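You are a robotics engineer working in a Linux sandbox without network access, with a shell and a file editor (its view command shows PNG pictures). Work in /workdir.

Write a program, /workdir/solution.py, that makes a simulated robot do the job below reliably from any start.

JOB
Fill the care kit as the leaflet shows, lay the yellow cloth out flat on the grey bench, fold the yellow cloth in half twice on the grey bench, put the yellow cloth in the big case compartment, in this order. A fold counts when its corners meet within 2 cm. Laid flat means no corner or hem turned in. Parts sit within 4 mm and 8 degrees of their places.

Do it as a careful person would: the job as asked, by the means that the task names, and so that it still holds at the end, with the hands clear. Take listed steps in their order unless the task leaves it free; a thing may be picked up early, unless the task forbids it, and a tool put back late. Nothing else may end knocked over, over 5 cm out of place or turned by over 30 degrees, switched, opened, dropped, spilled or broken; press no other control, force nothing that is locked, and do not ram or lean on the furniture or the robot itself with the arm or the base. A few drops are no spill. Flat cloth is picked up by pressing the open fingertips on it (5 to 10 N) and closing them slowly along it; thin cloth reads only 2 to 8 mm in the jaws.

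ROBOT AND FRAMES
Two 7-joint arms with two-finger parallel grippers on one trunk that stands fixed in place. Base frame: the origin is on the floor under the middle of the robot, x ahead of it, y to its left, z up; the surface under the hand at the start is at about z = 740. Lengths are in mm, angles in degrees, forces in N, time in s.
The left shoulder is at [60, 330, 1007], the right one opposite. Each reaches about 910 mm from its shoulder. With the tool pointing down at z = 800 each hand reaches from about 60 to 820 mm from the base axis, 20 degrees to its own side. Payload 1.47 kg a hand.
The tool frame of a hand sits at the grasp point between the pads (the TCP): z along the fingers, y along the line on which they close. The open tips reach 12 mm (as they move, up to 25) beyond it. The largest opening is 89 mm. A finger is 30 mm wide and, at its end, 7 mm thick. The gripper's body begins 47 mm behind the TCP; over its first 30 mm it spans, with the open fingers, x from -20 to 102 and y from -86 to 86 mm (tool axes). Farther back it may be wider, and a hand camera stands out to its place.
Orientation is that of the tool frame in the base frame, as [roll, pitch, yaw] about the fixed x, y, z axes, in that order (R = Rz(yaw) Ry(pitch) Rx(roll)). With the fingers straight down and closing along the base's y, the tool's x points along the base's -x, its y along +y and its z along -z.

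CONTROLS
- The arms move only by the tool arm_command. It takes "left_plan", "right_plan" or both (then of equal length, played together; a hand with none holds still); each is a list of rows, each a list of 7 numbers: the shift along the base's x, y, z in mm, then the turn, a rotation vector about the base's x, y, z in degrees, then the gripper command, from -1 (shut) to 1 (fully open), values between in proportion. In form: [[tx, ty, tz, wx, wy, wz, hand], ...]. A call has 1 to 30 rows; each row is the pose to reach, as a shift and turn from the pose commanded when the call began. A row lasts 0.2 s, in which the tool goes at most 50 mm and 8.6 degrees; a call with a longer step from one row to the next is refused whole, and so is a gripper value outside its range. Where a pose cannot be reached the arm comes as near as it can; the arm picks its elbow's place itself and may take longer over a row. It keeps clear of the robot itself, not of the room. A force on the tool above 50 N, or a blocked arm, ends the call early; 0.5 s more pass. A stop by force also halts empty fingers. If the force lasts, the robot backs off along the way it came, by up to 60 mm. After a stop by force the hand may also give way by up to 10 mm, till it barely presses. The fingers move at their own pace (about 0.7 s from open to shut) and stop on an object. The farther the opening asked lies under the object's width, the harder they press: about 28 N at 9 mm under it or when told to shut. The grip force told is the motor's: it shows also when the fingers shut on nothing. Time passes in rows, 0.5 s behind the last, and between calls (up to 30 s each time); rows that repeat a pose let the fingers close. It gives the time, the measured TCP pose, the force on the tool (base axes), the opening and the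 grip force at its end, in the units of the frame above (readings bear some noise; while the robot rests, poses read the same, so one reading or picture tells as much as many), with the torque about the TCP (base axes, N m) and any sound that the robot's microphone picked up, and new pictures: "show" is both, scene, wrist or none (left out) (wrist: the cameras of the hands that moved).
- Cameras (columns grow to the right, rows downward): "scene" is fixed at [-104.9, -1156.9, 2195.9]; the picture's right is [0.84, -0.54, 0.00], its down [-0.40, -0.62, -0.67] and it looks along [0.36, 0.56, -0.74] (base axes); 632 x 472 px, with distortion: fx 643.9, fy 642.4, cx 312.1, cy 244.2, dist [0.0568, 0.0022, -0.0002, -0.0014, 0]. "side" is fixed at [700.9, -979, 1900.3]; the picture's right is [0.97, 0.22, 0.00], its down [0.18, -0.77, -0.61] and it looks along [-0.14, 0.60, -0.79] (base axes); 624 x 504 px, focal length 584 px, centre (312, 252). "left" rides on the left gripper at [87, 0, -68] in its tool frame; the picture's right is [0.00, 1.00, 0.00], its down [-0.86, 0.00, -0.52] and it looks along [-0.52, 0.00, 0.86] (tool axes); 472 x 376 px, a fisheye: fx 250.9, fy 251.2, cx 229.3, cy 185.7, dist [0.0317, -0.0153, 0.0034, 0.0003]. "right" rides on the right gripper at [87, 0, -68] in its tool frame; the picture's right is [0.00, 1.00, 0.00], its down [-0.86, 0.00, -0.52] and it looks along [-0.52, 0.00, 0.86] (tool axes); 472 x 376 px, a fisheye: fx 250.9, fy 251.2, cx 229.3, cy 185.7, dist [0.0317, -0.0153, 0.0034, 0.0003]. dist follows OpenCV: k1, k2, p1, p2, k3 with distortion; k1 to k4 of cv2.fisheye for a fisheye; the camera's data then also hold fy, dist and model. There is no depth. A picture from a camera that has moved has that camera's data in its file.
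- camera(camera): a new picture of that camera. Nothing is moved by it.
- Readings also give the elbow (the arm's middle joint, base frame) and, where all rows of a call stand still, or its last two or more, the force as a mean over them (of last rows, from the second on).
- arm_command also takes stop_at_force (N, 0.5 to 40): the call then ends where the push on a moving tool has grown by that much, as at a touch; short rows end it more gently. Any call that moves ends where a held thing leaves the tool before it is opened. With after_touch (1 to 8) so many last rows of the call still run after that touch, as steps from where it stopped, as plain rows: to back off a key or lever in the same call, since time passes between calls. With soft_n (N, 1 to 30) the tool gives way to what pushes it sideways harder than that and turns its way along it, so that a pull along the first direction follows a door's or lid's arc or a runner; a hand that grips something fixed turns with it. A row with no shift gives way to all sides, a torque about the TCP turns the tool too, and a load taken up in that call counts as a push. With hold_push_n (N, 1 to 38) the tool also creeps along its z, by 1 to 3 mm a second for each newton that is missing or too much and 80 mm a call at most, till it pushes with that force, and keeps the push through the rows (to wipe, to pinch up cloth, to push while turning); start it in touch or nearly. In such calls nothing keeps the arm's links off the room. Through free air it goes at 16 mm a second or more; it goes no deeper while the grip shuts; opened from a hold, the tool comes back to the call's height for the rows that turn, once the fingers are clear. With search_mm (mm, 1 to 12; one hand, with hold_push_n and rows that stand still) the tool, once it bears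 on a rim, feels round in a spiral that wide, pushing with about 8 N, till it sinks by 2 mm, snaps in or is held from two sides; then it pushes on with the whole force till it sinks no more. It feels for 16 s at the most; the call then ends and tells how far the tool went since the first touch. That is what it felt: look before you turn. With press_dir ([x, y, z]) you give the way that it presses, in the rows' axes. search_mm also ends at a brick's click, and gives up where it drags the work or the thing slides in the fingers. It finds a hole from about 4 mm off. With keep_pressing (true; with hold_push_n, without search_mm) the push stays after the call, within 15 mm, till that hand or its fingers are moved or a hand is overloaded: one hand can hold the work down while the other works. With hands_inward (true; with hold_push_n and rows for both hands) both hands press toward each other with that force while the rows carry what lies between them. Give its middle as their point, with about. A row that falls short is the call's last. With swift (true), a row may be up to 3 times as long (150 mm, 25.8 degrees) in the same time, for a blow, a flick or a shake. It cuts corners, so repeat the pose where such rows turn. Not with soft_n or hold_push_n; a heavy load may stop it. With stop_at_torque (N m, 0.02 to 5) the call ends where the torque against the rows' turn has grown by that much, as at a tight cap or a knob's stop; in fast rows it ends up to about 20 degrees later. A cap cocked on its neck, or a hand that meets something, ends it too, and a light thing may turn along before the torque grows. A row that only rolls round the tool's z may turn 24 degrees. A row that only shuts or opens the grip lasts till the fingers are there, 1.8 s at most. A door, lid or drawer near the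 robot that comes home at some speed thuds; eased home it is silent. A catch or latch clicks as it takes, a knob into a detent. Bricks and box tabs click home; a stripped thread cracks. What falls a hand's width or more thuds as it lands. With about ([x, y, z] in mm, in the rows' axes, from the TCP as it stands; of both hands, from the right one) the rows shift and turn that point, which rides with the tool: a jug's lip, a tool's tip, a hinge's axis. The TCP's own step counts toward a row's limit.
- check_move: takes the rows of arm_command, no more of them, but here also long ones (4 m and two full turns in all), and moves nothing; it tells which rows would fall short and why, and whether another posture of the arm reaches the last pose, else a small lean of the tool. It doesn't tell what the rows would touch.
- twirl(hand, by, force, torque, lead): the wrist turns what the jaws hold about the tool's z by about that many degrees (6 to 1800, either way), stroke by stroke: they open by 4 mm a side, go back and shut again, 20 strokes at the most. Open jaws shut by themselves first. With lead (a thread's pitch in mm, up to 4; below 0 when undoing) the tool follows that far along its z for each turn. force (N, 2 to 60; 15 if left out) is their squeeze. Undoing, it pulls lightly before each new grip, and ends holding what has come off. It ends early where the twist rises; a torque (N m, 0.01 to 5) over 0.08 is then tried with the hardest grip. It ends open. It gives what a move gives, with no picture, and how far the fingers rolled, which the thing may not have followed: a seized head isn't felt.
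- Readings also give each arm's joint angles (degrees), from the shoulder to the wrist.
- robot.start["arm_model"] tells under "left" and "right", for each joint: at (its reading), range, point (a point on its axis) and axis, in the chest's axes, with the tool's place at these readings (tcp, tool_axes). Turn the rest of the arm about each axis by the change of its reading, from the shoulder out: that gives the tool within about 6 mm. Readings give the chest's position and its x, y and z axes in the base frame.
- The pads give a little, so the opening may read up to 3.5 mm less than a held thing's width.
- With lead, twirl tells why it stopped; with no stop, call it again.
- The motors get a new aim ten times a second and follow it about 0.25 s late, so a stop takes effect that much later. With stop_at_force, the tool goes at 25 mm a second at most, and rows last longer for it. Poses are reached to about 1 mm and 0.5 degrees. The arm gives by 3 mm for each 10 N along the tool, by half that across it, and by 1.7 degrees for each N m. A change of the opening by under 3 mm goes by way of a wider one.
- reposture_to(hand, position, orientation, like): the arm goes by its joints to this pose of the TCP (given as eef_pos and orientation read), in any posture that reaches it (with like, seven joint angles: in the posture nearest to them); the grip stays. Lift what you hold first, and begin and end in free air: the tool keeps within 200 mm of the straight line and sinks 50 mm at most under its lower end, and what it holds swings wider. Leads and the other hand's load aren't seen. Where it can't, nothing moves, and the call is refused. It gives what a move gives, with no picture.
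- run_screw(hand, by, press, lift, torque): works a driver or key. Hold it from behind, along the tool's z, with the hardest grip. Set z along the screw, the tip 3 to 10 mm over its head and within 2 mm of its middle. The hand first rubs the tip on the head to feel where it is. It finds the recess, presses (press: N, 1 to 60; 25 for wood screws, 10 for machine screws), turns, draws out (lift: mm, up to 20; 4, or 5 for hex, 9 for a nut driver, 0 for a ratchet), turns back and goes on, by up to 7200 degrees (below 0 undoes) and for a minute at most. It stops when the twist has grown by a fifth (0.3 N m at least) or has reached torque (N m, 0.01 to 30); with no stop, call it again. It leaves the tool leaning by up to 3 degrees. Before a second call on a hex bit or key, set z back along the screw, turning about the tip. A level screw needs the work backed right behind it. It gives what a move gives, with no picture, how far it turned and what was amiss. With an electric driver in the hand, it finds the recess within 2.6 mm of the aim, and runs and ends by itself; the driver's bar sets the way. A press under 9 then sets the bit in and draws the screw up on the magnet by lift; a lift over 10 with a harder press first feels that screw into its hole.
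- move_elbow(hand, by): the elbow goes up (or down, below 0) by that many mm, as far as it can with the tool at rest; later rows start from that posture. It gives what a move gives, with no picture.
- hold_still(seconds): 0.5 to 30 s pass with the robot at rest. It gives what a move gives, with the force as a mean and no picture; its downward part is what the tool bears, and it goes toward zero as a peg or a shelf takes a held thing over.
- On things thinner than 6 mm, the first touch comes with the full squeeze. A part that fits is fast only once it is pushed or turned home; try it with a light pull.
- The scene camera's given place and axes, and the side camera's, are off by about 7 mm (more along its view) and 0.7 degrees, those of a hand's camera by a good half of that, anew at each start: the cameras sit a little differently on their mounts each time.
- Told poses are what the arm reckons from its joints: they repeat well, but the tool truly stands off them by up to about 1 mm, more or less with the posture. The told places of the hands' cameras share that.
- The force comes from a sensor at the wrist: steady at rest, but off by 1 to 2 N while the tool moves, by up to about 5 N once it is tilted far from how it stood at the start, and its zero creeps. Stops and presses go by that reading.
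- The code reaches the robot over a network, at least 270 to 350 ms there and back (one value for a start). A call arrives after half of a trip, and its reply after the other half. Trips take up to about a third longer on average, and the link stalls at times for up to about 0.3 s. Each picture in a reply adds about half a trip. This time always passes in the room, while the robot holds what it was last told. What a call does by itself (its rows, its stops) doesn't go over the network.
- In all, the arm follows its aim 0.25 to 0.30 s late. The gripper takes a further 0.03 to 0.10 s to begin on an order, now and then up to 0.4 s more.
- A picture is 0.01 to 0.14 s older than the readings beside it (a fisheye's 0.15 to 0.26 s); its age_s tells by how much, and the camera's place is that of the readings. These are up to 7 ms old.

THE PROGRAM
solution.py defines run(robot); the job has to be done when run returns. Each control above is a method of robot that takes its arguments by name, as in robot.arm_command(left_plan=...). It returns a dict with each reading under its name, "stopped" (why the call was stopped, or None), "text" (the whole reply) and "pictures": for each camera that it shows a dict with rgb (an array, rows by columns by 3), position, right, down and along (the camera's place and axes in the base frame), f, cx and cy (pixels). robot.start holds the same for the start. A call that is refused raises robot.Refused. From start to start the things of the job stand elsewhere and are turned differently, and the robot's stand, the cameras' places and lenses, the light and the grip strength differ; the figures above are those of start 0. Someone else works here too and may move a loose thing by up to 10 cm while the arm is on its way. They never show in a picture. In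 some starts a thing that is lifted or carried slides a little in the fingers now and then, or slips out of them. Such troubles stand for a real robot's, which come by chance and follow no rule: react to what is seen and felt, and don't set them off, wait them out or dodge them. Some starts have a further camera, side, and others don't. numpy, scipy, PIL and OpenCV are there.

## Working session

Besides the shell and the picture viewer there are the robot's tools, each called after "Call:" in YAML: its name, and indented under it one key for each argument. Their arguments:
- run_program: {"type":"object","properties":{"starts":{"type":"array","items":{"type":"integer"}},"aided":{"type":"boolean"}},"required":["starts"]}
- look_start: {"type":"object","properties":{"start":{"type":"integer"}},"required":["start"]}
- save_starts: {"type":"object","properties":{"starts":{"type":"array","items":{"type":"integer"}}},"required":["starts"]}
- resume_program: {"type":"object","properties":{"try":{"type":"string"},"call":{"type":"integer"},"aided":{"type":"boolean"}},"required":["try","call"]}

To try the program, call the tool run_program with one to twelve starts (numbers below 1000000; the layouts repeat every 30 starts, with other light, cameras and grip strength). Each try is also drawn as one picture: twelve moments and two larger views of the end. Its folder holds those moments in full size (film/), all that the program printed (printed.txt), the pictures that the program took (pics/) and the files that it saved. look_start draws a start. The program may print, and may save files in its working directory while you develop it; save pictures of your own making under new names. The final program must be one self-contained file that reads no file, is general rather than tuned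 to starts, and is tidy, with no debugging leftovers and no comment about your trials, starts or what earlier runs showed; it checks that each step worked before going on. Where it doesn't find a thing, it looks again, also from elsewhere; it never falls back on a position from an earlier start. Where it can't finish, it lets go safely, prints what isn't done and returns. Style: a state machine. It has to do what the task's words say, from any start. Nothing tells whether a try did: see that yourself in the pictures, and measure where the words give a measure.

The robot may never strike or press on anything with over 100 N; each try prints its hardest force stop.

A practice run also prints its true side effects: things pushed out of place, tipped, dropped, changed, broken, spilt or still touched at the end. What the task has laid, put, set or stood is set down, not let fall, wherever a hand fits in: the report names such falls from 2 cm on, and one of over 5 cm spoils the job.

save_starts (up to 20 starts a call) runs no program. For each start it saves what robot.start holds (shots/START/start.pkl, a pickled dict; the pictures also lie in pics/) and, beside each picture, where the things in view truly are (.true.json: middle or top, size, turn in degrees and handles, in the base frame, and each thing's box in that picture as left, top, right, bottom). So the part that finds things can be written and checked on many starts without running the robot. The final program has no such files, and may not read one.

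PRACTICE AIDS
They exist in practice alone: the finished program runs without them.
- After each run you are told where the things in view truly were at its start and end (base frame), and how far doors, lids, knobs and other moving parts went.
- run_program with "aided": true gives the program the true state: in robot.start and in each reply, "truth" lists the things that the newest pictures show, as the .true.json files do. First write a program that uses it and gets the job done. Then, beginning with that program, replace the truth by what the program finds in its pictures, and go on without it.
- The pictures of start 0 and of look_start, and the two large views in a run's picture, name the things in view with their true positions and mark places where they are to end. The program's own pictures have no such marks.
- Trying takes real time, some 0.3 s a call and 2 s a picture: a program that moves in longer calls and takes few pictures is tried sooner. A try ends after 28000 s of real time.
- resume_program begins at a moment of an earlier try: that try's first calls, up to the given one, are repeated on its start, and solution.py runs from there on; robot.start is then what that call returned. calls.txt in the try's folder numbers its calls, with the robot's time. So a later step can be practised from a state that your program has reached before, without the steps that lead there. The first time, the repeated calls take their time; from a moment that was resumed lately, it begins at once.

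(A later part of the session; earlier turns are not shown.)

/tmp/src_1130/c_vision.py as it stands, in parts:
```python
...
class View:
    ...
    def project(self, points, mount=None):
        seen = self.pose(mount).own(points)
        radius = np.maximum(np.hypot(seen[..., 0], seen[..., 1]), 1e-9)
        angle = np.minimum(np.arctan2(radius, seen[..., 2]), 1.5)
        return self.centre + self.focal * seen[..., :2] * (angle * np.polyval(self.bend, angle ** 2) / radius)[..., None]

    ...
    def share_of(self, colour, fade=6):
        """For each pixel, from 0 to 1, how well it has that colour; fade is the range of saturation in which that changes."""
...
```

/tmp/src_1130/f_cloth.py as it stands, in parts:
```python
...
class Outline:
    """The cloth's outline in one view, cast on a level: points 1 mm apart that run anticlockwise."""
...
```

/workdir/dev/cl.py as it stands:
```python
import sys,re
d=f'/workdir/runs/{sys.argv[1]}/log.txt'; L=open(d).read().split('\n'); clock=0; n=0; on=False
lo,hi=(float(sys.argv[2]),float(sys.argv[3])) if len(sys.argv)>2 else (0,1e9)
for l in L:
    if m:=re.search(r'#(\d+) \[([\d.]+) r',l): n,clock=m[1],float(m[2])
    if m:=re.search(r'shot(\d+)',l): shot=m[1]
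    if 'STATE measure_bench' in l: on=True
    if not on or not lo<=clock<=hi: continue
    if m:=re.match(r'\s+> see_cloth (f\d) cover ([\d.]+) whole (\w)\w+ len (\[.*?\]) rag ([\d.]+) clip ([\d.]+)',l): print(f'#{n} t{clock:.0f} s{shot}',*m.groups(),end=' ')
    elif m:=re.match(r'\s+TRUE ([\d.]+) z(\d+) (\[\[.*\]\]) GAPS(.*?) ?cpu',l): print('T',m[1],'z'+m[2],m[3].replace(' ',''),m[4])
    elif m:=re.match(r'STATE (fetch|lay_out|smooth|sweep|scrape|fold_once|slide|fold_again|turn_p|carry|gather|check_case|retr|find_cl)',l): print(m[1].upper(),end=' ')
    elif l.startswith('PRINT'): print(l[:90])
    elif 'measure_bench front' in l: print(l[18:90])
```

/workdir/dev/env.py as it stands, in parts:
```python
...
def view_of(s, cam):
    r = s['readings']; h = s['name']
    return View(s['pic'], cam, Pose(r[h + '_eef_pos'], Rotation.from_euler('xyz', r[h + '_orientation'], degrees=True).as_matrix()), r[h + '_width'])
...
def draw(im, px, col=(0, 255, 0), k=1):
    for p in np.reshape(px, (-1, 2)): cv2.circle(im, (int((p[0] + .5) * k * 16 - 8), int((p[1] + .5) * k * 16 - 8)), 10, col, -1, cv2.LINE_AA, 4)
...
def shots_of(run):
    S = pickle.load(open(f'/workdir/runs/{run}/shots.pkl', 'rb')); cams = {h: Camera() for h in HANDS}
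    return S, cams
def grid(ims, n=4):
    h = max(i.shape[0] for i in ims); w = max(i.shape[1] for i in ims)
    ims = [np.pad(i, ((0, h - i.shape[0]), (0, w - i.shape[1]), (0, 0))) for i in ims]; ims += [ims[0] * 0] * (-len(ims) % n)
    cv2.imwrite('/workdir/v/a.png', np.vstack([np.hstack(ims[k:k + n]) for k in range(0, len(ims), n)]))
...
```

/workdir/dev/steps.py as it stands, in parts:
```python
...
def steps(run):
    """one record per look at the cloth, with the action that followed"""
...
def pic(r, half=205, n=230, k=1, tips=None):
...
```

View /workdir/runs/051_start98/film.png

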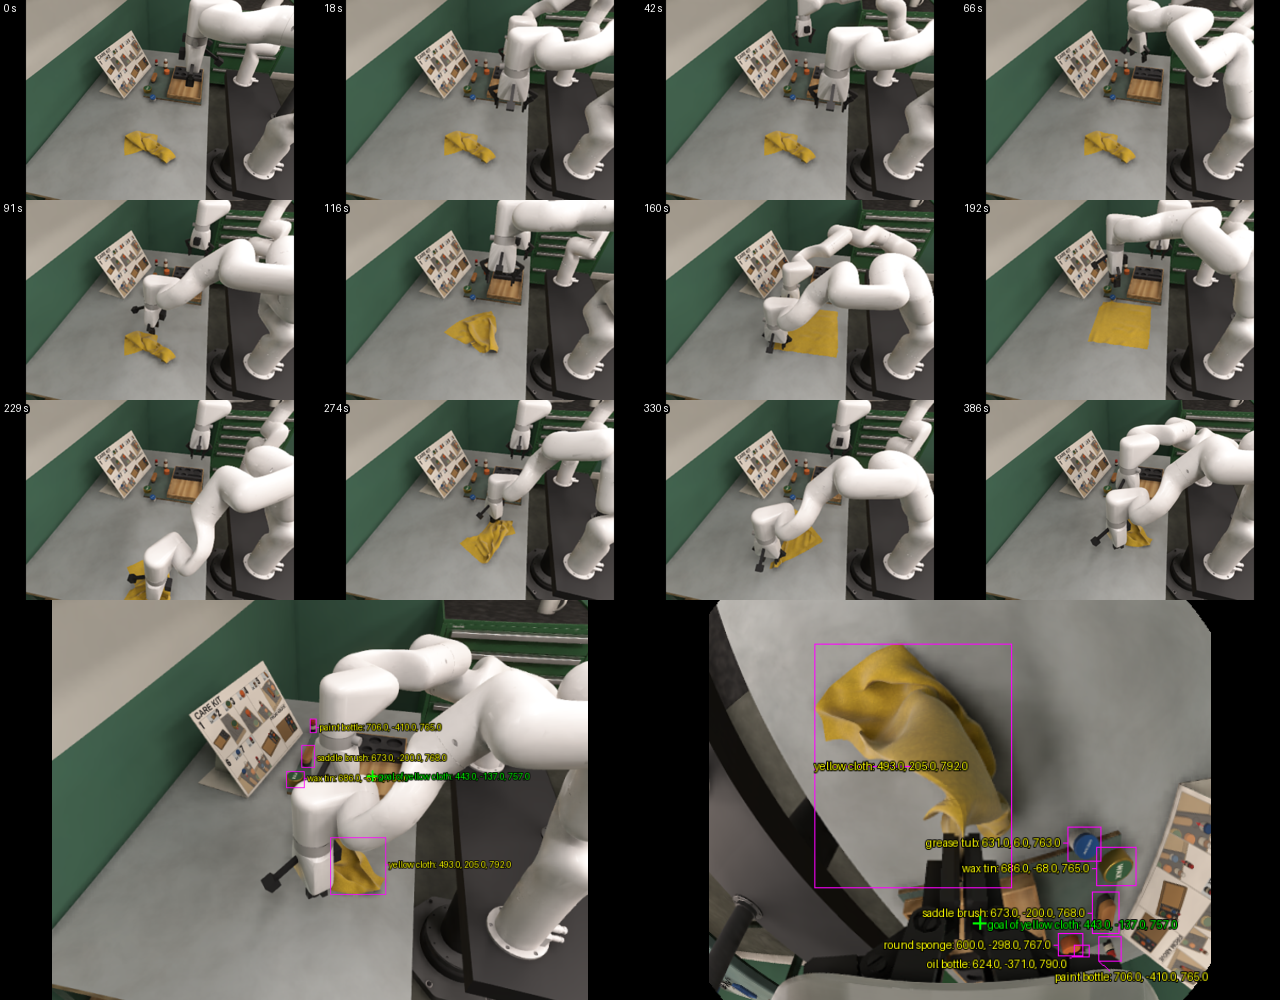

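```bash
cd /workdir; for s in 99 117 114 96; do echo == $s; python dev/cl.py 051_start$s | cut -c1-190; done; cat dev/t14.py
```

```text
== 99
 front 238.0 brink 495.9 zone [420.  69.] case [ 392.6 -351.1  782. ] mo
FIND_CL #35 t88 s17 f0 0.25 T [123, 295, 155, 240] 50.6 76.2 T 0.26 z800 [[377,167,743],[468,201,740],[579,331,741],[498,148,741]]  
LAY_OUT PRINT lay_out: the left hand did not get hold of the cloth
FIND_CL #49 t131 s19 f0 0.29 T [232, 155, 153, 287] 36.4 57.1 T 0.32 z789 [[359,174,741],[500,213,740],[574,339,741],[527,120,741]]  
FETCH #63 t170 s21 f0 0.60 T [273, 326, 191, 240] 39.3 29.8 T 0.62 z787 [[337,154,741],[486,213,741],[668,114,741],[423,-83,743]]  
LAY_OUT #80 t216 s23 f0 0.71 T [284, 315, 218, 238] 24.6 7.4 T 0.72 z780 [[301,201,741],[548,174,745],[597,-32,741],[285,-71,741]]  
LAY_OUT #99 t266 s25 f0 0.90 T [315, 300, 288, 300] 18.9 44.2 T 0.92 z757 [[312,258,743],[574,164,742],[614,-53,741],[299,-50,742]]  
SMOOTH #108 t289 s27 f0 0.90 T [298, 311, 307, 290] 13.9 48.1 T 0.91 z754 [[310,258,741],[570,174,741],[618,-49,741],[306,-50,742]]  
SMOOTH #118 t314 s29 f0 0.90 T [294, 303, 306, 301] 15.8 51.7 T 0.91 z753 [[299,259,743],[570,216,742],[630,-2,741],[325,-42,741]]  
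SWEEP #129 t343 s33 f0 0.90 T [298, 302, 306, 298] 11.6 50.7 T 0.91 z765 [[357,342,743],[625,294,743],[683,72,741],[378,37,741]]  
SCRAPE #152 t398 s37 f0 0.47 T [313, 187, 155, 295] 47.0 39.8 T 0.5 z777 [[315,499,741],[460,474,741],[560,405,741],[386,210,741]]  
LAY_OUT PRINT lay_out: the left hand did not get hold of the cloth
FIND_CL #170 t438 s41 f0 0.49 T [304, 186, 188, 286] 36.1 60.7 T 0.51 z775 [[304,490,741],[465,478,741],[556,402,741],[382,207,741]]  
LAY_OUT #189 t493 s43 f0 0.87 T [314, 296, 277, 281] 13.9 16.5 T 0.89 z764 [[301,226,741],[565,202,741],[601,-80,741],[287,-74,741]]  
SMOOTH #198 t517 s45 f0 0.97 T [299, 312, 313, 305] 7.0 16.3 T 0.98 z751 [[275,238,741],[562,247,741],[603,-50,741],[292,-74,741]]  
SWEEP #204 t537 s47 f0 0.97 T [299, 312, 313, 306] 6.8 16.2 T 0.98 z751 [[275,238,741],[562,247,741],[603,-50,741],[292,-74,741]]  
SCRAPE #228 t592 s51 f0 0.55 T [264, 181, 233, 382] 27.7 55.1 T 0.58 z780 [[251,429,741],[467,439,741],[620,434,741],[443,199,741]]  
LAY_OUT PRINT CRASH Traceback (most recent call last):
== 117
 front 189.0 brink 445.1 zone [450.  19.] case [ 342.9 -400.9  782. ] mo
FIND_CL #35 t88 s17 f0 0.27 T [143, 307, 142, 262] 22.0 107.6 T 0.28 z795 [[337,167,741],[433,199,741],[566,307,741],[435,150,741]]  13:49
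LAY_OUT #52 t143 s19 f0 0.36 T [195, 18, 318, 350] 35.4 27.8 T 0.39 z783 [[318,-130,741],[470,-41,742],[314,195,741],[508,0,742]]  13:55
LAY_OUT #69 t194 s21 f0 0.85 T [311, 288, 262, 312] 14.4 30.3 T 0.87 z764 [[592,-67,741],[328,-167,741],[305,144,741],[614,141,741]]  
SMOOTH #81 t222 s23 f0 0.89 T [304, 296, 286, 308] 16.1 27.3 T 0.91 z756 [[606,-75,741],[334,-162,741],[303,144,741],[611,161,742]]  
SMOOTH #90 t245 s25 f0 0.89 T [304, 286, 291, 307] 10.7 21.2 T 0.91 z756 [[612,-83,741],[334,-159,741],[308,147,741],[615,163,742]]  
SMOOTH #100 t268 s27 f0 0.89 T [309, 287, 281, 308] 5.8 11.1 T 0.91 z754 [[612,-90,741],[335,-158,741],[308,147,741],[617,159,743]]  
LAY_OUT #117 t310 s29 f0 0.91 T [271, 304, 315, 307] 17.0 11.7 T 0.93 z767 [[556,-170,741],[292,-115,741],[289,179,741],[599,134,743]]  
SMOOTH #127 t335 s31 f0 0.92 T [304, 296, 303, 302] 4.5 17.3 T 0.94 z748 [[553,-153,741],[278,-108,741],[300,186,741],[602,146,741]]  
SWEEP #133 t356 s33 f0 0.93 T [304, 294, 302, 308] 4.0 18.7 T 0.95 z749 [[548,-156,741],[271,-115,741],[296,184,741],[598,140,741]]  
SMOOTH #143 t383 s35 f0 0.95 T [307, 303, 303, 308] 4.5 17.2 T 0.97 z750 [[568,-158,741],[286,-119,741],[285,178,741],[590,148,741]]  
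SCRAPE #163 t440 s37 f0 0.29 T [247, 144, 279, 173] 66.2 73.1 T 0.32 z778 [[559,274,742],[437,352,741],[299,332,747],[570,272,741]]  03:11
FETCH #181 t482 s41 f0 0.31 T [277, 145, 269, 182] 34.2 90.5 T 0.34 z775 [[484,-62,743],[446,81,741],[325,140,742],[486,-56,741]]  03:6
LAY_OUT #198 t532 s43 f0 0.70 T [188, 308, 254, 316] 9.9 5.3 T 0.71 z765 [[505,-165,748],[555,134,765],[332,193,741],[421,-103,741]]  
LAY_OUT #215 t572 s45 f0 0.96 T [305, 310, 307, 302] 3.3 6.1 T 0.97 z750 [[612,-136,742],[619,171,750],[314,179,744],[305,-127,742]]  
FOLD_ONCE PRINT CRASH Traceback (most recent call last):
== 114
 front 239.0 brink 494.4 zone [485.  70.] case [ 392.3 -350.6  782. ] mo
FIND_CL #35 t89 s17 f0 0.25 T [134, 234, 164, 240] 37.8 57.2 T 0.26 z800 [[416,183,741],[525,190,741],[621,301,741],[529,127,741]]  
LAY_OUT #52 t139 s19 f0 0.41 T [334, 259, 263, 114] 57.7 51.9 T 0.44 z780 [[375,-80,741],[463,-27,741],[335,239,741],[559,40,747]]  
LAY_OUT #71 t194 s21 f0 0.93 T [302, 295, 304, 307] 11.9 5.7 T 0.95 z755 [[328,-93,741],[324,209,751],[634,224,741],[636,-74,745]]  
SMOOTH #81 t220 s23 f0 0.97 T [306, 308, 311, 304] 3.8 5.0 T 0.98 z747 [[327,-93,741],[326,215,741],[635,223,741],[637,-87,746]]  
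FOLD_ONCE #97 t256 s26 f1 0.49 T [310, 154, 312, 152] 2.8 4.2 T 0.51 z747 [[320,-83,741],[319,225,742],[319,232,741],[319,-80,741]]  03:3 12:7
SLIDE #107 t276 s29 f1 0.19 T [152, 309, 152, 306] 75.8 4.3 T 0.5 z746 [[306,212,741],[307,520,736],[308,524,727],[305,216,741]]  03:4 12:9
FETCH #123 t314 s33 f0 0.48 T [152, 302, 154, 319] 4.8 11.5 T 0.51 z752 [[340,-52,741],[402,252,741],[405,263,741],[337,-43,741]]  03:9 12:11
LAY_OUT #140 t360 s35 f0 0.51 T [183, 309, 135, 348] 24.1 37.3 T 0.53 z766 [[481,-83,741],[486,227,742],[486,261,741],[424,-48,741]]  12:34
LAY_OUT #159 t410 s37 f0 0.56 T [203, 364, 412, 314] 4.7 255.7 T 0.59 z772 [[603,21,744],[355,175,744],[337,231,741],[335,-81,741]]  12:58
LAY_OUT #175 t454 s39 f0 0.65 T [310, 357, 96, 315] 31.3 21.6 T 0.67 z769 [[659,-79,741],[540,189,759],[520,302,741],[374,20,743]]  
LAY_OUT #193 t511 s41 f0 0.95 T [305, 299, 304, 313] 29.0 11.6 T 0.97 z757 [[341,-79,741],[638,-70,757],[639,227,741],[322,218,742]]  
SWEEP #199 t531 s43 f0 0.96 T [307, 302, 305, 313] 6.2 7.8 T 0.97 z757 [[341,-86,741],[638,-70,757],[639,227,741],[322,218,742]]  
SWEEP #207 t555 s45 f0 0.96 T [306, 302, 305, 312] 3.8 7.4 T 0.98 z751 [[341,-86,741],[642,-76,751],[639,227,741],[322,218,742]]  
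FOLD_ONCE #223 t590 s48 f1 0.47 T [310, 152, 307, 153] 38.2 7.2 T 0.51 z749 [[323,-81,746],[320,-80,742],[320,230,741],[319,230,742]]  01:5 23:1
FETCH PRINT CRASH Traceback (most recent call last):
== 96
 front 191.0 brink 494.9 zone [466.  70.] case [ 344.2 -350.1  782. ] mo
FIND_CL #35 t89 s17 f0 0.23 T [164, 316, 115, 245] 21.6 118.8 T 0.24 z800 [[339,258,741],[446,262,741],[582,349,741],[474,198,741]]  
LAY_OUT #54 t144 s19 f0 0.38 T [183, 149, 226, 329] 38.5 27.9 T 0.41 z780 [[329,-85,741],[506,-6,741],[348,254,745],[529,42,741]]  13:53
LAY_OUT #70 t188 s21 f0 0.75 T [270, 238, 310, 262] 27.4 6.5 T 0.77 z772 [[557,-50,741],[314,18,745],[307,239,748],[616,222,741]]  
LAY_OUT #88 t235 s23 f0 0.75 T [266, 265, 237, 315] 20.2 8.1 T 0.76 z766 [[596,41,742],[320,-42,749],[307,208,744],[616,210,742]]  
LAY_OUT #105 t276 s25 f0 0.75 T [306, 227, 291, 268] 7.1 9.8 T 0.76 z756 [[618,20,742],[324,-27,756],[327,202,742],[623,179,741]]  
LAY_OUT #122 t325 s27 f0 0.77 T [266, 304, 227, 308] 4.0 5.2 T 0.78 z756 [[610,26,742],[309,-22,752],[311,203,742],[619,187,741]]  
LAY_OUT #139 t367 s29 f0 0.79 T [265, 308, 237, 307] 5.8 4.8 T 0.8 z756 [[599,30,742],[300,-18,747],[301,203,741],[612,198,741]]  
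LAY_OUT #156 t409 s31 f0 0.78 T [267, 307, 229, 311] 4.1 5.7 T 0.79 z755 [[622,13,742],[322,-29,748],[323,192,741],[638,182,741]]  
LAY_OUT #173 t452 s33 f0 0.79 T [303, 237, 312, 272] 6.7 14.1 T 0.8 z760 [[590,16,748],[305,-16,743],[308,198,741],[623,184,741]]  
LAY_OUT #192 t508 s35 f0 0.98 T [309, 309, 308, 311] 2.5 3.6 T 0.98 z749 [[630,229,743],[629,-84,744],[317,-89,741],[315,224,741]]  
FOLD_ONCE #208 t553 s38 f1 0.49 T [314, 153, 308, 153] 3.2 4.6 T 0.5 z748 [[321,232,741],[319,-84,741],[318,-88,742],[318,227,741]]  03:5 12:4
SLIDE #218 t574 s41 f1 0.48 T [309, 151, 308, 153] 3.2 3.0 T 0.51 z748 [[309,525,728],[304,211,741],[302,207,742],[305,520,730]]  03:6 12:4
SLIDE FOLD_AGAIN PRINT CRASH Traceback (most recent call last):
exec(open('/workdir/dev/steps.py').read().split("if __name__")[0])
ims=[]
for a in sys.argv[1:]:
    run,ns=a.split(':'); R=steps(run)
    for n in map(int,ns.split(',')):
        r=R[n]; c=np.array(r['truth']['own_corners'],float)
        ims.append(pic(r,190,240))
        for k in range(4):
            v=r['views'][int(c[k,0]<c[:,0].mean())^int(r['views'][0].pose().place[0]<r['views'][1].pose().place[0])]
            m=c[k,:2]+10*unit(c[:,:2].mean(0)-c[k,:2]); g=np.mgrid[-40:40:240j,-40:40:240j]
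            im=np.clip(sample(v.rgb,v.project(np.stack([m[0]-g[0],m[1]-g[1],0*g[0]+742],-1)))*1.0,0,255).astype(np.uint8)[:,:,::-1].copy()
            p=v.on_level(v.project(c[k]),742); cv2.circle(im,(int((40-(p[1]-m[1]))*3),int((40-(p[0]-m[0]))*3)),3,(0,0,255),-1)
            cv2.putText(im,f'c{k} z{c[k,2]:.0f}',(3,12),0,0.45,(255,255,255),1); ims.append(im)
grid(ims,5)
```

```bash
cd /workdir; OMP_NUM_THREADS=1 python dev/t14.py 051_start98:2,3 051_start117:8,9 051_start99:5,12; python dev/cl.py 051_start98 | cut -c1-190 | head -8
```

```text
 front 290.0 brink 645.3 zone [486. 221.] case [ 443.3 -199.7  782. ] mo
FIND_CL #33 t85 s17 f0 0.25 T [381, 133, 212, 208] 36.0 150.6 T 0.26 z794 [[439,361,741],[529,346,741],[670,416,741],[541,265,741]]  
FETCH #45 t119 s19 f0 0.51 T [304, 211, 226, 334] 44.2 97.3 T 0.53 z784 [[436,349,741],[529,331,741],[722,285,741],[503,71,741]]  
LAY_OUT #62 t172 s21 f0 0.95 T [305, 295, 308, 313] 8.6 11.4 T 0.96 z756 [[345,42,741],[332,351,741],[640,374,741],[646,75,741]]  
SWEEP #70 t199 s23 f0 0.96 T [302, 310, 312, 307] 10.5 16.0 T 0.98 z752 [[386,8,741],[380,316,741],[682,337,741],[688,29,741]]  
SCRAPE #89 t253 s25 f0 0.41 T [277, 205, 264, 171] 32.1 91.4 T 0.44 z776 [[638,454,741],[433,352,741],[592,595,741],[463,600,744]]  
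FETCH #103 t288 s27 f0 0.38 T [154, 232, 174, 327] 27.9 31.5 T 0.4 z775 [[507,150,741],[347,209,741],[618,334,741],[536,375,742]]  
LAY_OUT #119 t337 s29 f0 0.43 T [163, 164, 404, 260] 28.4 21.2 T 0.46 z771 [[638,72,741],[407,275,741],[624,474,741],[444,269,741]]  13:37
```

View /workdir/v/a.png

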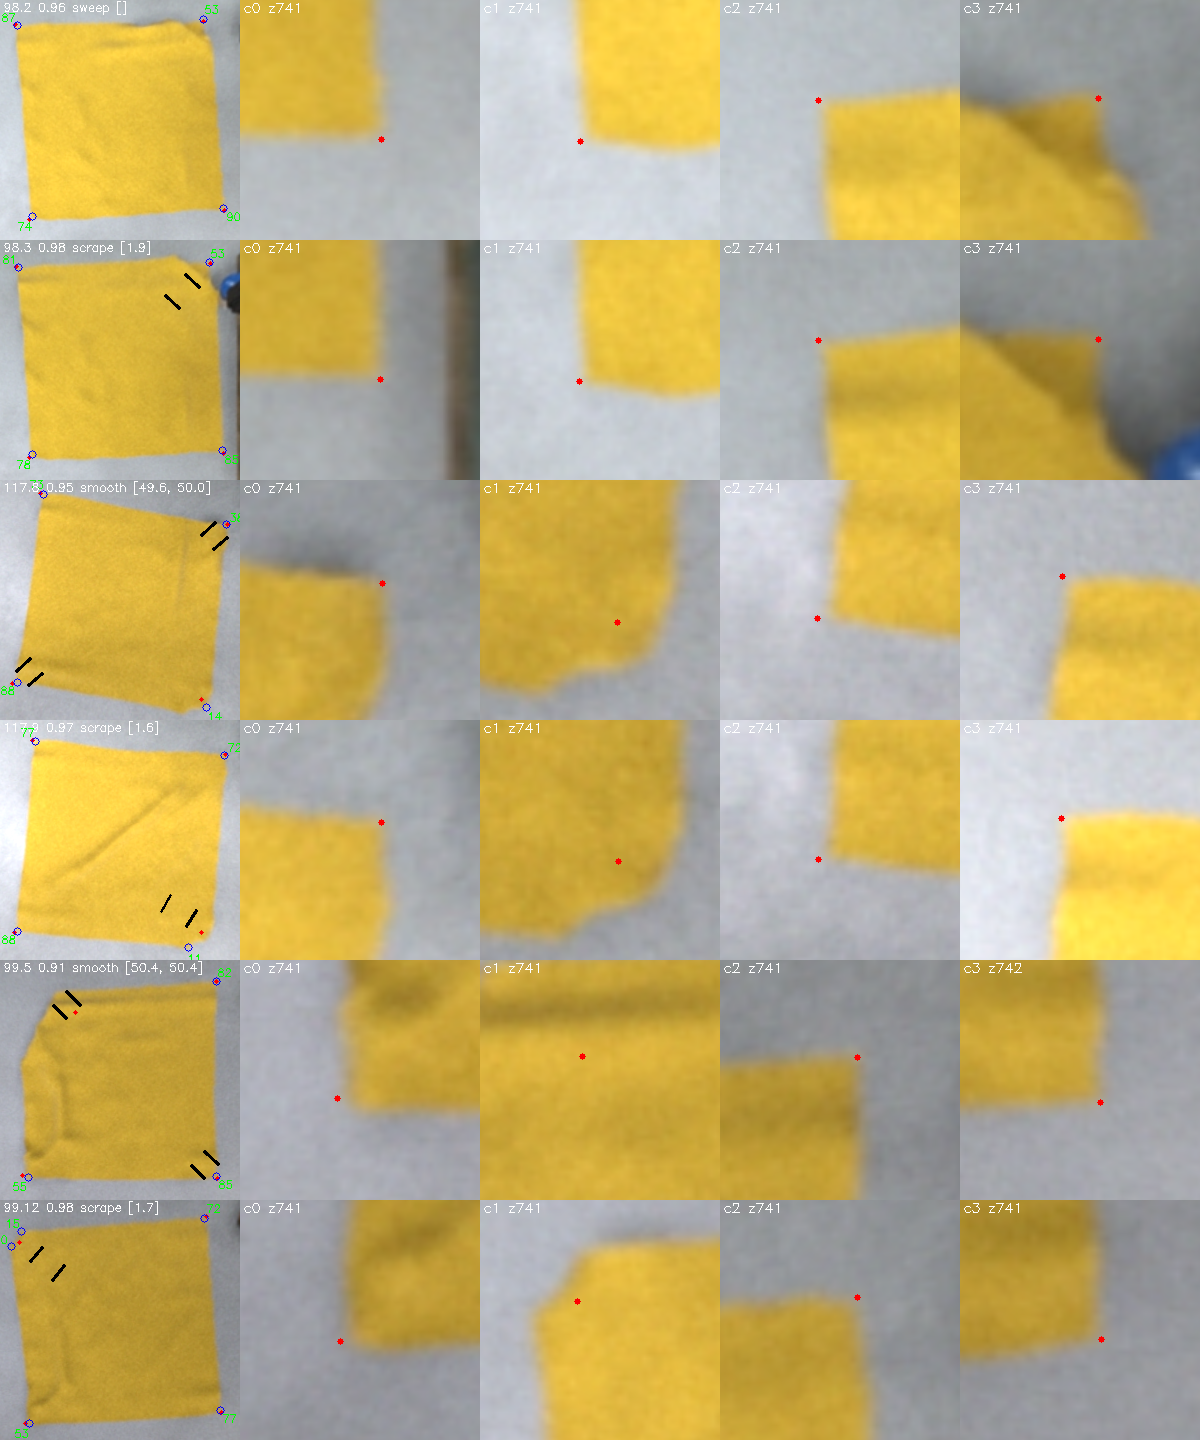

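```bash
cd /workdir; cat dev/shots.py | head -20; cat > dev/t24.py <<'EOF'
exec(open('/workdir/dev/env.py').read())
S, cams = shots_of(sys.argv[1]); ims = []
for k in eval(sys.argv[2]):
    v = view_of(S[k], cams[S[k]['name']]); o = Outline(v, 744, lambda p: True)
    im = S[k]['pic']['rgb'][:, :, ::-1].copy(); m = np.uint8(v.share_of('yellow', 25) * v.clear * 255)
    if o.area: draw(im, v.project(np.insert(o.points[::4], 2, 744, axis=1)), (0, 0, 255))
    ims += [im, cv2.cvtColor(m, cv2.COLOR_GRAY2BGR)]
grid(ims, 4)
EOF
OMP_NUM_THREADS=1 python dev/t24.py 051_start114 "[28,29,47,48]"; grep -n "COLOURS = " -A22 src/c_vision.py; grep -n "def share_of" -B2 -A22 src/c_vision.py
```

```text
exec(open('/workdir/dev/env.py').read())
S = pickle.load(open(f'/workdir/runs/{sys.argv[1]}/shots.pkl','rb'))
ims=[]
for k in eval(sys.argv[2]):
    im=np.ascontiguousarray(S[k]['pic']['rgb'][:,:,::-1]); im=cv2.resize(im,(472,376)); cv2.putText(im,f"{k} {S[k]['name']}",(4,16),0,0.6,(255,255,255),2); ims.append(im)
grid(ims,int(sys.argv[3]) if len(sys.argv)>3 else 3)
27:COLOURS = {
28-    "orange": ((15, 23), (65, 95), (25, 150), 1.0), "handle": ((22, 30), (47, 69), (22, 90), 1.0),
29-    "brown": ((13, 28), (48, 95), (8, 48), 1.0), "label": ((26, 62), (10, 26), (22, 150), 0.5),
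30-    "blue": ((208, 226), (45, 95), (15, 150), 1.0), "red": ((-8, 10), (58, 95), (20, 150), 1.0),
31-    "green": ((115, 150), (32, 70), (15, 60), 1.0), "gold": ((36, 68), (38, 90), (8, 150), 1.0),
32-    "white": ((-180, 180), (-9, 13), (28, 150), 0.15), "black": ((-180, 180), (-9, 110), (-9, 25), 0.4),
33-    "foam": ((-180, 180), (-9, 16), (5, 32), 1.0), "wood": ((25, 37), (28, 50), (35, 150), 1.0),
34-    "paper": ((0, 50), (4, 30), (35, 150), 1.0), "bench": ((-180, 180), (-9, 4), (25, 150), 1.0),
35-    "bristle": ((-20, 50), (9, 45), (2, 30), 0.7), "yellow": ((36, 58), (44, 150), (14, 150), 1.0),
36-}
37-
38-
39-class Camera:
40-    """What is learnt about a hand's camera: how it really sits on its mount, and its colour cast."""
41-
42-    def __init__(self):
43-        self.mount = np.zeros(6)
44-        self.gain = None
45-
46-
47-class View:
48-    """One fisheye picture of a hand's camera."""
49-
87-        self.evidence_for = {}
88-
89:    def share_of(self, colour, fade=6):
90-        """For each pixel, from 0 to 1, how well it has that colour; fade is the range of saturation in which that changes."""
91-        share = 1.0
92-        for channel, (low, high), softness in zip(range(3), COLOURS[colour], (3, fade, 6)):
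93-            off = self.hsv[..., channel] - (low + high) / 2
94-            inside = (high - low) / 2 - abs(wrap(off) if channel == 0 else off)
95-            share = share * np.clip(0.5 + inside / softness, 0, 1)
96-        return share.astype(np.float32)
97-
98-    def evidence(self, colour):
99-        """For each pixel, how much it speaks for that colour (or, below zero, against it)."""
100-        if colour not in self.evidence_for:
101-            self.evidence_for[colour] = (self.share_of(colour) * (COLOURS[colour][3] + 0.45) - 0.45) * self.clear
102-        return self.evidence_for[colour]
103-
104-    def on_level(self, pixels, z):
105-        """The points at height z that these pixels show."""
106-        eye, rays = self.pose().place, self.rays(pixels)
107-        return eye + rays * ((z - eye[2]) / np.minimum(rays[..., 2], -0.05))[..., None]
108-
109-
110-def sample(image, pixels, outside=0.0):
111-    """The image's values at these pixels, of any array shape."""
```

View /workdir/v/a.png

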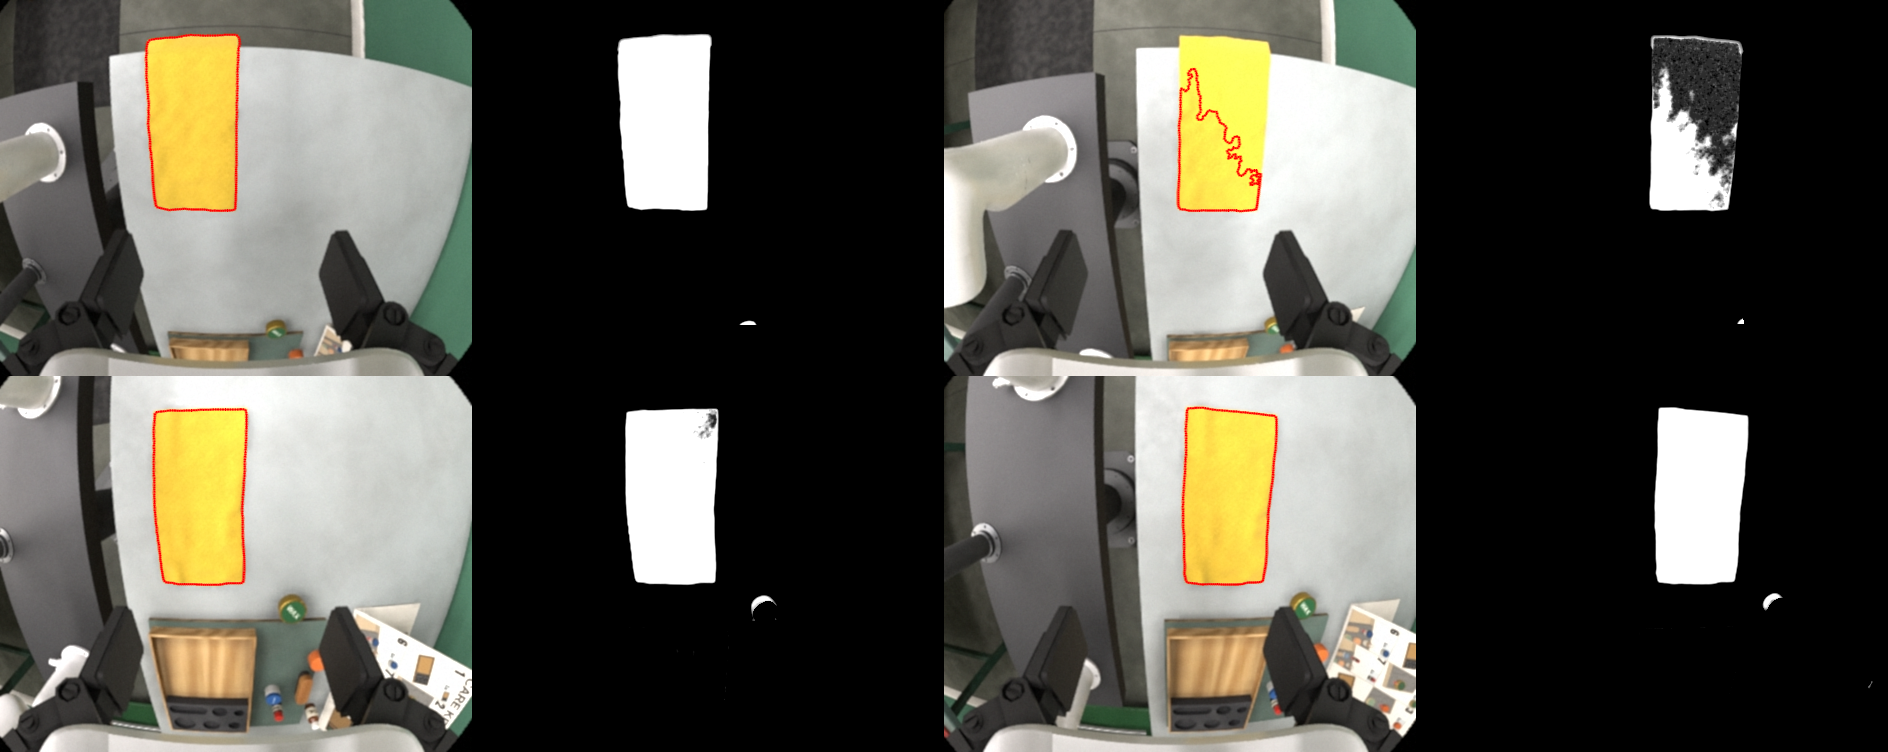

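```bash
cd /workdir; sed -n 47,88p src/c_vision.py; cat > dev/t25.py <<'EOF'
exec(open('/workdir/dev/steps.py').read().split("if __name__")[0])
ims=[]
for a in sys.argv[1:]:
    run,ns=a.split(':'); R=steps(run)
    for n in map(int,ns.split(',')): ims.append(pic(R[n],210,330))
grid(ims,5)
EOF
OMP_NUM_THREADS=1 python dev/t25.py 051_start96:1,2,3,4,5,6,7,8,9 051_start117:2,3,4,5,6,7
```

```text
class View:
    """One fisheye picture of a hand's camera."""

    def __init__(self, picture, camera, hand_pose, opening):
        self.camera, self.hand_pose, self.opening = camera, hand_pose, opening
        self.told = Pose(picture["position"], np.array([picture["right"], picture["down"], picture["along"]]).T)
        self.focal, self.centre = vec(picture["f"], picture["fy"]), vec(picture["cx"], picture["cy"])
        self.bend = vec(picture["dist"][3::-1], 1)
        rgb = np.asarray(picture["rgb"], np.float32)
        if camera.gain is None:
            light = rgb.mean(-1)
            grey = (np.ptp(rgb, axis=-1) < 0.3 * light) & (light > np.median(light))
            camera.gain = 142 / np.median(rgb[grey], axis=0)
        self.rgb = rgb * camera.gain
        self.hsv = cv2.cvtColor(cv2.GaussianBlur(self.rgb / 255, (0, 0), 0.6), cv2.COLOR_RGB2HSV) * np.float32([1, 100, 100])
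        self.clear = cv2.circle(np.zeros(rgb.shape[:2], np.float32), tuple(map(int, self.centre)), 267, 1, -1)
        self.evidence_for = {}
        for box in hand_boxes(opening)[:9]:
            self.hide(hand_pose(surface([box], 20)))

    def pose(self, mount=None):
        return self.told @ Pose().moved(self.camera.mount if mount is None else mount)

    def project(self, points, mount=None):
        seen = self.pose(mount).own(points)
        radius = np.maximum(np.hypot(seen[..., 0], seen[..., 1]), 1e-9)
        angle = np.minimum(np.arctan2(radius, seen[..., 2]), 1.5)
        return self.centre + self.focal * seen[..., :2] * (angle * np.polyval(self.bend, angle ** 2) / radius)[..., None]

    def rays(self, pixels):
        offset = (np.asarray(pixels, float) - self.centre) / self.focal
        angle = bent = norm(offset)
        for _ in range(4):
            angle = bent / np.polyval(self.bend, angle ** 2)
        return np.concatenate([unit(offset) * np.sin(angle)[..., None], np.cos(angle)[..., None]], -1) @ self.pose().axes.T

    def hide(self, points):
        """Marks what lies behind a body with these points as out of sight: clear is 0 there, elsewhere 1."""
        outline = cv2.convexHull(np.int32(np.round(self.project(points))))
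        self.clear = cv2.polylines(cv2.fillConvexPoly(self.clear.copy(), outline, 0), [outline], True, 0, 2)
        self.evidence_for = {}
```

View /workdir/v/a.png

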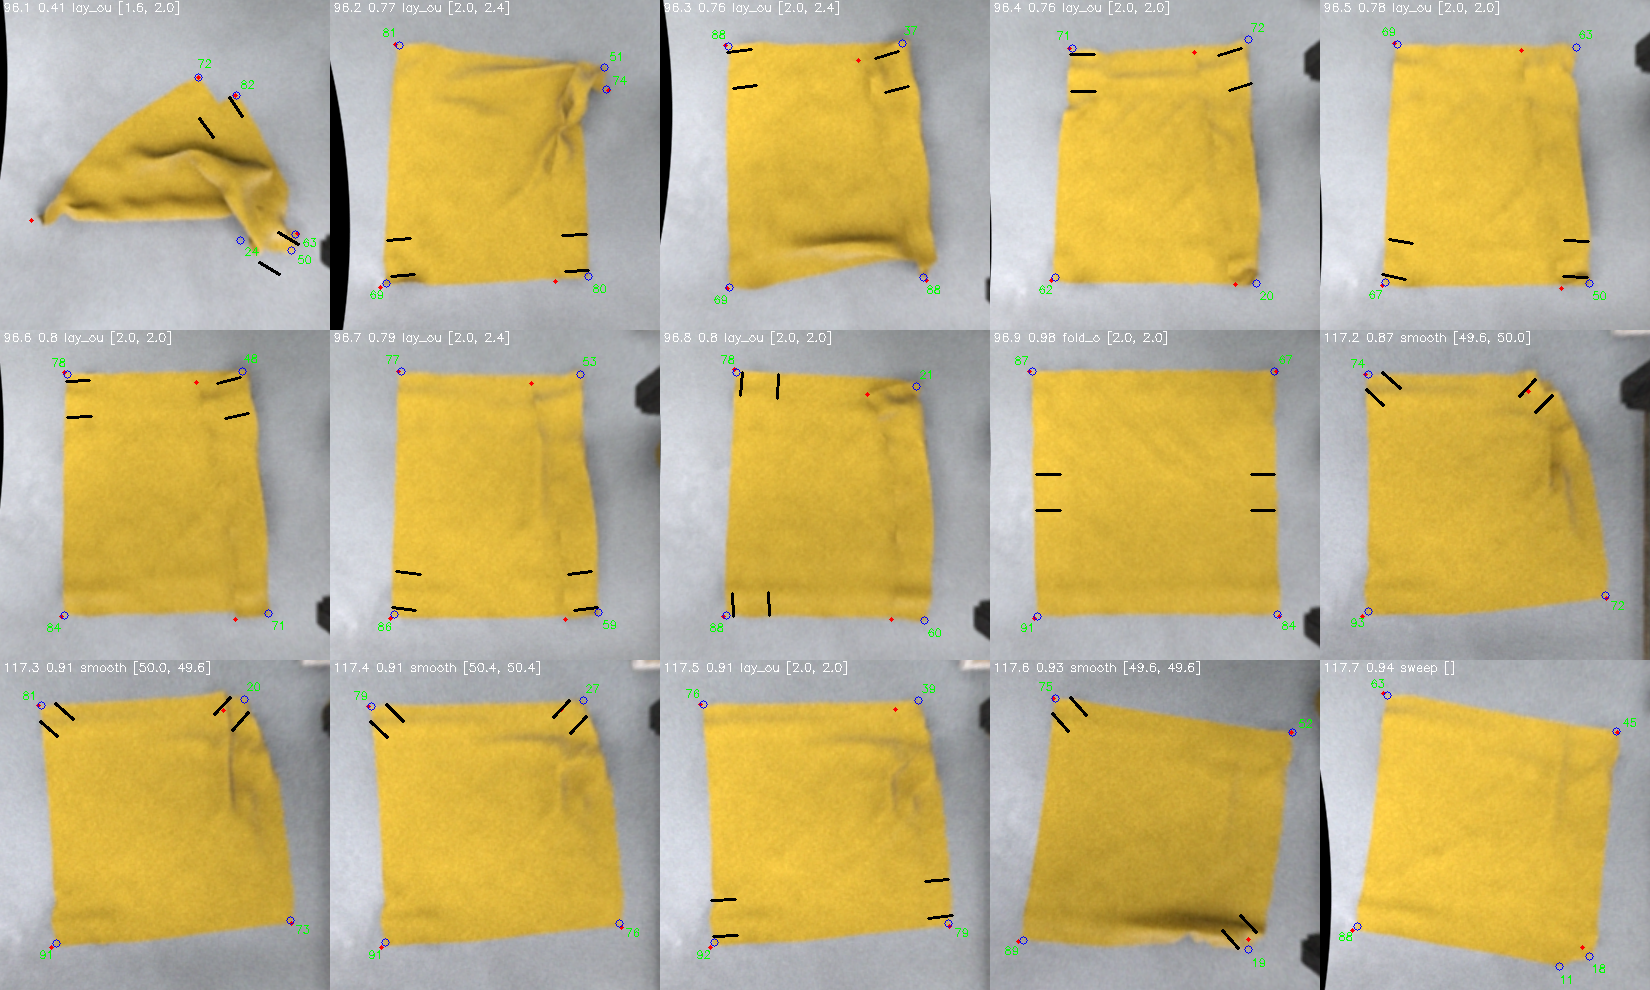

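```bash
cd /workdir; cat dev/t20.py; export OMP_NUM_THREADS=1; for r in 047 048 050; do python dev/t20.py $r; done 2>&1 | cut -c1-170; cat dev/t18.py | head -20
```

```text
import re,glob,sys,numpy as np
for f in sorted(sum((glob.glob(f'runs/{p}_start*/log.txt') for p in sys.argv[1:]),[])):
    T=open(f).read(); ev=[]
    for m in re.finditer(r'STATE (fold_again)|see_cloth f(\d) cover ([\d.]+) whole \w+ len (\[.*?\]) rag ([\d.]+) clip ([\d.]+) quad (\[\[.*?\]\]).*\n\s+TRUE [\d.]+ z(\d+) (\[\[.*?\]\])',T): ev.append(m)
    for i,m in enumerate(ev):
        if m[1] and i+1<len(ev):
            b=np.array(eval(ev[i-1][9])); a=np.array(eval(ev[i+1][9])); o=np.argsort(b[:,1]); fix,mov=o[:2],o[2:]
            fix=fix[np.argsort(b[fix,2]+0.01*b[fix,0])]; ref=a[fix].mean(0).round().astype(int); ref[2]=741
            print(f[5:-8].ljust(12),'overhang z',(b[mov,2]-741).tolist(),'fixed',(a[fix]-ref).tolist(),'moved',(a[mov]-ref).tolist(),'fixed shift',(a[fix]-b[fix]).mean(0)[:2].tolist(),ev[i+1][4],'r',ev[i+1][5],'c',ev[i+1][6])
047_start0   overhang z [-14, -16] fixed [[0, 1, 0], [0, -2, 1]] moved [[3, 306, -14], [4, 308, -17]] fixed shift [0.0, 0.0] [154, 294, 154, 298] r 4.5 c 3.3
047_start1   overhang z [-10, -11] fixed [[-1, 1, 1], [2, -1, 0]] moved [[1, 10, 2], [3, 2, 3]] fixed shift [0.0, 3.5] [152, 150, 159, 152] r 4.5 c 4.6
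047_start11  overhang z [-13, -15] fixed [[0, -2, 0], [0, 2, 1]] moved [[-10, 20, 1], [-7, 4, 1]] fixed shift [-2.0, -3.0] [154, 161, 152, 155] r 6.5 c 7.3
047_start15  overhang z [-12, -17] fixed [[-1, 1, 0], [0, -2, 2]] moved [[2, 308, -12], [1, 311, -17]] fixed shift [0.0, 0.0] [302, 154, 293, 154] r 4.2 c 2.9
047_start15  overhang z [-12, -17] fixed [[-1, 1, 0], [0, -2, 1]] moved [[6, 3, 2], [2, 6, 2]] fixed shift [-8.0, 12.0] [150, 153, 158, 153] r 3.4 c 2.4
047_start2   overhang z [-13, -21] fixed [[0, 2, 0], [1, -3, 0]] moved [[-1, 309, -13], [1, 310, -21]] fixed shift [0.0, 0.0] [301, 154, 289, 154] r 8.2 c 3.0
047_start2   overhang z [-13, -21] fixed [[0, 2, 0], [1, -3, 0]] moved [[-1, 308, -14], [1, 309, -21]] fixed shift [0.0, 0.0] [299, 154, 290, 154] r 6.9 c 3.0
047_start2   overhang z [-14, -21] fixed [[0, 2, 0], [1, -3, 0]] moved [[-1, 308, -14], [1, 309, -21]] fixed shift [0.0, 0.0] [299, 154, 289, 154] r 7.2 c 2.6
047_start2   overhang z [-14, -21] fixed [[0, 2, 0], [1, -3, 0]] moved [[-1, 308, -14], [1, 309, -21]] fixed shift [0.0, 0.0] [299, 154, 290, 154] r 6.8 c 2.8
047_start21  overhang z [-17, -11] fixed [[0, 2, 0], [0, -2, 1]] moved [[-6, 9, 2], [-8, 6, 0]] fixed shift [-0.5, -3.0] [159, 149, 155, 155] r 8.4 c 11.0
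047_start3   overhang z [-30, -18] fixed [[-2, -1, 1], [2, 2, 0]] moved [[-4, 13, 3], [-1, 2, 4]] fixed shift [-1.5, 2.0] [156, 152, 158, 155] r 4.8 c 3.8
047_start4   overhang z [-2, -12] fixed [[-2, 1, 2], [2, -1, 2]] moved [[7, 18, 4], [-1, 0, 3]] fixed shift [0.0, 1.5] [159, 151, 157, 152] r 7.8 c 7.1
047_start7   overhang z [-8, -10] fixed [[-1, 1, 0], [1, -1, 1]] moved [[-2, 311, -8], [0, 313, -10]] fixed shift [0.0, 0.0] [148, 306, 155, 311] r 6.6 c 6.3
047_start7   overhang z [-8, -10] fixed [[-1, 1, 0], [1, -1, 0]] moved [[-9, 13, 1], [-9, 15, 2]] fixed shift [0.0, 4.0] [159, 153, 157, 154] r 10.2 c 10.5
047_start8   overhang z [-5, -15] fixed [[0, 0, 0], [-1, 0, 1]] moved [[5, 309, -5], [6, 310, -15]] fixed shift [0.0, 0.0] [153, 310, 153, 303] r 3.6 c 3.3
047_start9   overhang z [-4, -1] fixed [[-1, 1, 0], [0, -2, 0]] moved [[-5, 312, -4], [1, 317, -1]] fixed shift [0.0, 0.0] [316, 154, 301, 153] r 5.7 c 5.9
047_start9   overhang z [-4, -1] fixed [[-1, 1, 0], [0, -2, 0]] moved [[-5, 312, -4], [1, 317, -1]] fixed shift [0.0, 0.0] [317, 154, 302, 153] r 5.9 c 5.9
048_start32  overhang z [-13, -15] fixed [[0, 3, 0], [0, -3, 1]] moved [[7, -1, 2], [1, 4, 3]] fixed shift [-5.0, -1.5] [153, 152, 157, 153] r 3.2 c 3.1
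048_start33  overhang z [-17, -7] fixed [[2, -3, 0], [-2, 3, 3]] moved [[-8, 14, 20], [20, 8, 2]] fixed shift [-2.0, 0.5] [162, 151, 158, 150] r 7.9 c 8.9
048_start35  overhang z [-19, -22] fixed [[0, -3, 0], [0, 3, 1]] moved [[12, 5, 11], [11, -64, 0]] fixed shift [-6.0, 7.0] [147, 165, 160, 184] r 16.1 c 18.2
048_start35  overhang z [-24, -22] fixed [[-1, -1, 1], [1, 2, 0]] moved [[4, 6, 3], [4, 1, 2]] fixed shift [-0.5, 0.0] [151, 153, 156, 152] r 3.9 c 2.3
048_start38  overhang z [-28, -20] fixed [[-1, -1, 0], [1, 2, 0]] moved [[1, 4, 11], [6, -64, 2]] fixed shift [-1.0, 3.5] [148, 180, 158, 184] r 11.7 c 9.7
048_start38  overhang z [-20, -25] fixed [[0, -1, 0], [1, 1, 1]] moved [[6, -64, 3], [-1, -61, 3]] fixed shift [-2.0, 4.0] [148, 181, 157, 184] r 3.1 c 3.3
048_start40  overhang z [-20, -17] fixed [[2, -1, 0], [-2, 2, 0]] moved [[-6, 8, 13], [-5, -1, 0]] fixed shift [0.0, 7.0] [154, 155, 157, 157] r 7.2 c 8.0
048_start43  overhang z [-25, -16] fixed [[-1, -4, 0], [1, 4, 0]] moved [[-4, -5, 7], [9, -6, 8]] fixed shift [0.0, 4.0] [154, 155, 158, 151] r 12.5 c 14.9
048_start44  overhang z [-26, -8] fixed [[2, 0, 0], [-2, 0, 4]] moved [[1, 7, 8], [2, -4, 4]] fixed shift [-11.0, 8.5] [153, 152, 156, 152] r 2.9 c 2.8
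048_start47  overhang z [-26, -20] fixed [[2, 1, 0], [-1, -1, 0]] moved [[1, -51, 0], [13, -63, 0]] fixed shift [-1.0, 0.5] [151, 172, 157, 186] r 10.6 c 10.1
050_start61  overhang z [-9, -12] fixed [[0, -2, 0], [0, 1, 1]] moved [[-2, 4, 2], [-4, 3, 3]] fixed shift [-1.0, 7.0] [153, 152, 157, 150] r 3.3 c 3.9
050_start64  overhang z [-14, -10] fixed [[0, 2, 1], [1, -2, 0]] moved [[-6, 4, 3], [-1, -1, 2]] fixed shift [1.0, 6.5] [156, 152, 158, 151] r 3.6 c 3.8
050_start66  overhang z [-17, -13] fixed [[-15, -2, 0], [15, 3, 0]] moved [[-12, 8, 17], [-20, -1, 2]] fixed shift [-3.0, 6.0] [156, 154, 157, 152] r 3.8 c 9.0
050_start67  overhang z [-12, -14] fixed [[0, 1, 0], [0, 0, 1]] moved [[4, -6, 4], [23, 0, 3]] fixed shift [0.0, 2.5] [153, 150, 160, 146] r 5.1 c 11.7
050_start71  overhang z [-11, -13] fixed [[-16, 3, 0], [15, -2, 4]] moved [[-24, 11, 2], [-17, -3, 2]] fixed shift [3.5, 3.5] [153, 155, 152, 154] r 3.8 c 6.1
050_start72  overhang z [-8, -14] fixed [[0, 4, 0], [-1, -5, 0]] moved [[5, 2, 2], [-3, 3, 3]] fixed shift [0.5, 4.5] [156, 153, 158, 154] r 3.3 c 4.2
050_start75  overhang z [-7, -13] fixed [[1, 2, 0], [-1, -2, 0]] moved [[10, -10, 1], [2, -10, 1]] fixed shift [-2.0, 4.0] [154, 152, 158, 150] r 3.3 c 14.0
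050_start76  overhang z [-10, -18] fixed [[0, 2, 0], [0, -2, 1]] moved [[5, -4, 2], [0, -3, 3]] fixed shift [1.0, 9.0] [154, 154, 160, 150] r 3.9 c 7.5
050_start79  overhang z [-9, -16] fixed [[0, -2, 1], [1, 2, 0]] moved [[2, 1, 2], [-3, 0, 3]] fixed shift [-5.5, 11.5] [154, 154, 158, 150] r 3.1 c 5.6
050_start80  overhang z [-7, -18] fixed [[0, 5, 0], [0, -5, 0]] moved [[18, -12, 2], [4, -14, 1]] fixed shift [-0.5, 3.0] [152, 154, 158, 153] r 3.2 c 13.7
import re,glob,sys,numpy as np
for f in sorted(sum((glob.glob(f'runs/{p}_start*/log.txt') for p in sys.argv[1:]),[])):
    T=open(f).read(); ev=[]
    for m in re.finditer(r'STATE (lay_out|smooth_cloth|sweep|fold_once)|see_cloth f(\d) cover ([\d.]+) whole \w+ len (\[.*?\]) rag ([\d.]+) clip ([\d.]+).*\n\s+TRUE [\d.]+ z(\d+) (\[\[.*?\]\])',T): ev.append(m)
    for i,m in enumerate(ev):
        if m[1]=='fold_once' and i+1<len(ev) and ev[i+1][2]=='1' and ev[i-1][2]=='0':
            b=np.array(eval(ev[i-1][8])); a=np.array(eval(ev[i+1][8])); o=np.argsort(b[:,0]); near,far=o[:2],o[2:]
            near=near[np.argsort(b[near,1])]; far=far[np.argsort(b[far,1])]
            print(f[5:-8].ljust(12),(ev[i-2][1] or '-')[:3],'len',ev[i-1][4],'z',(b[far,2]-741).tolist(),(b[near,2]-741).tolist(),'top',ev[i-1][7],'| far-near dx',(a[far,0]-a[near,0]).tolist(),'dy',(a[far,1]-a[near,1]).tolist(),'zf',(a[far,2]-741).tolist(),'zn',(a[near,2]-741).tolist(),'top',ev[i+1][7],ev[i+1][4],'r',ev[i+1][5],'c',ev[i+1][6], 'far',far.tolist())
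```

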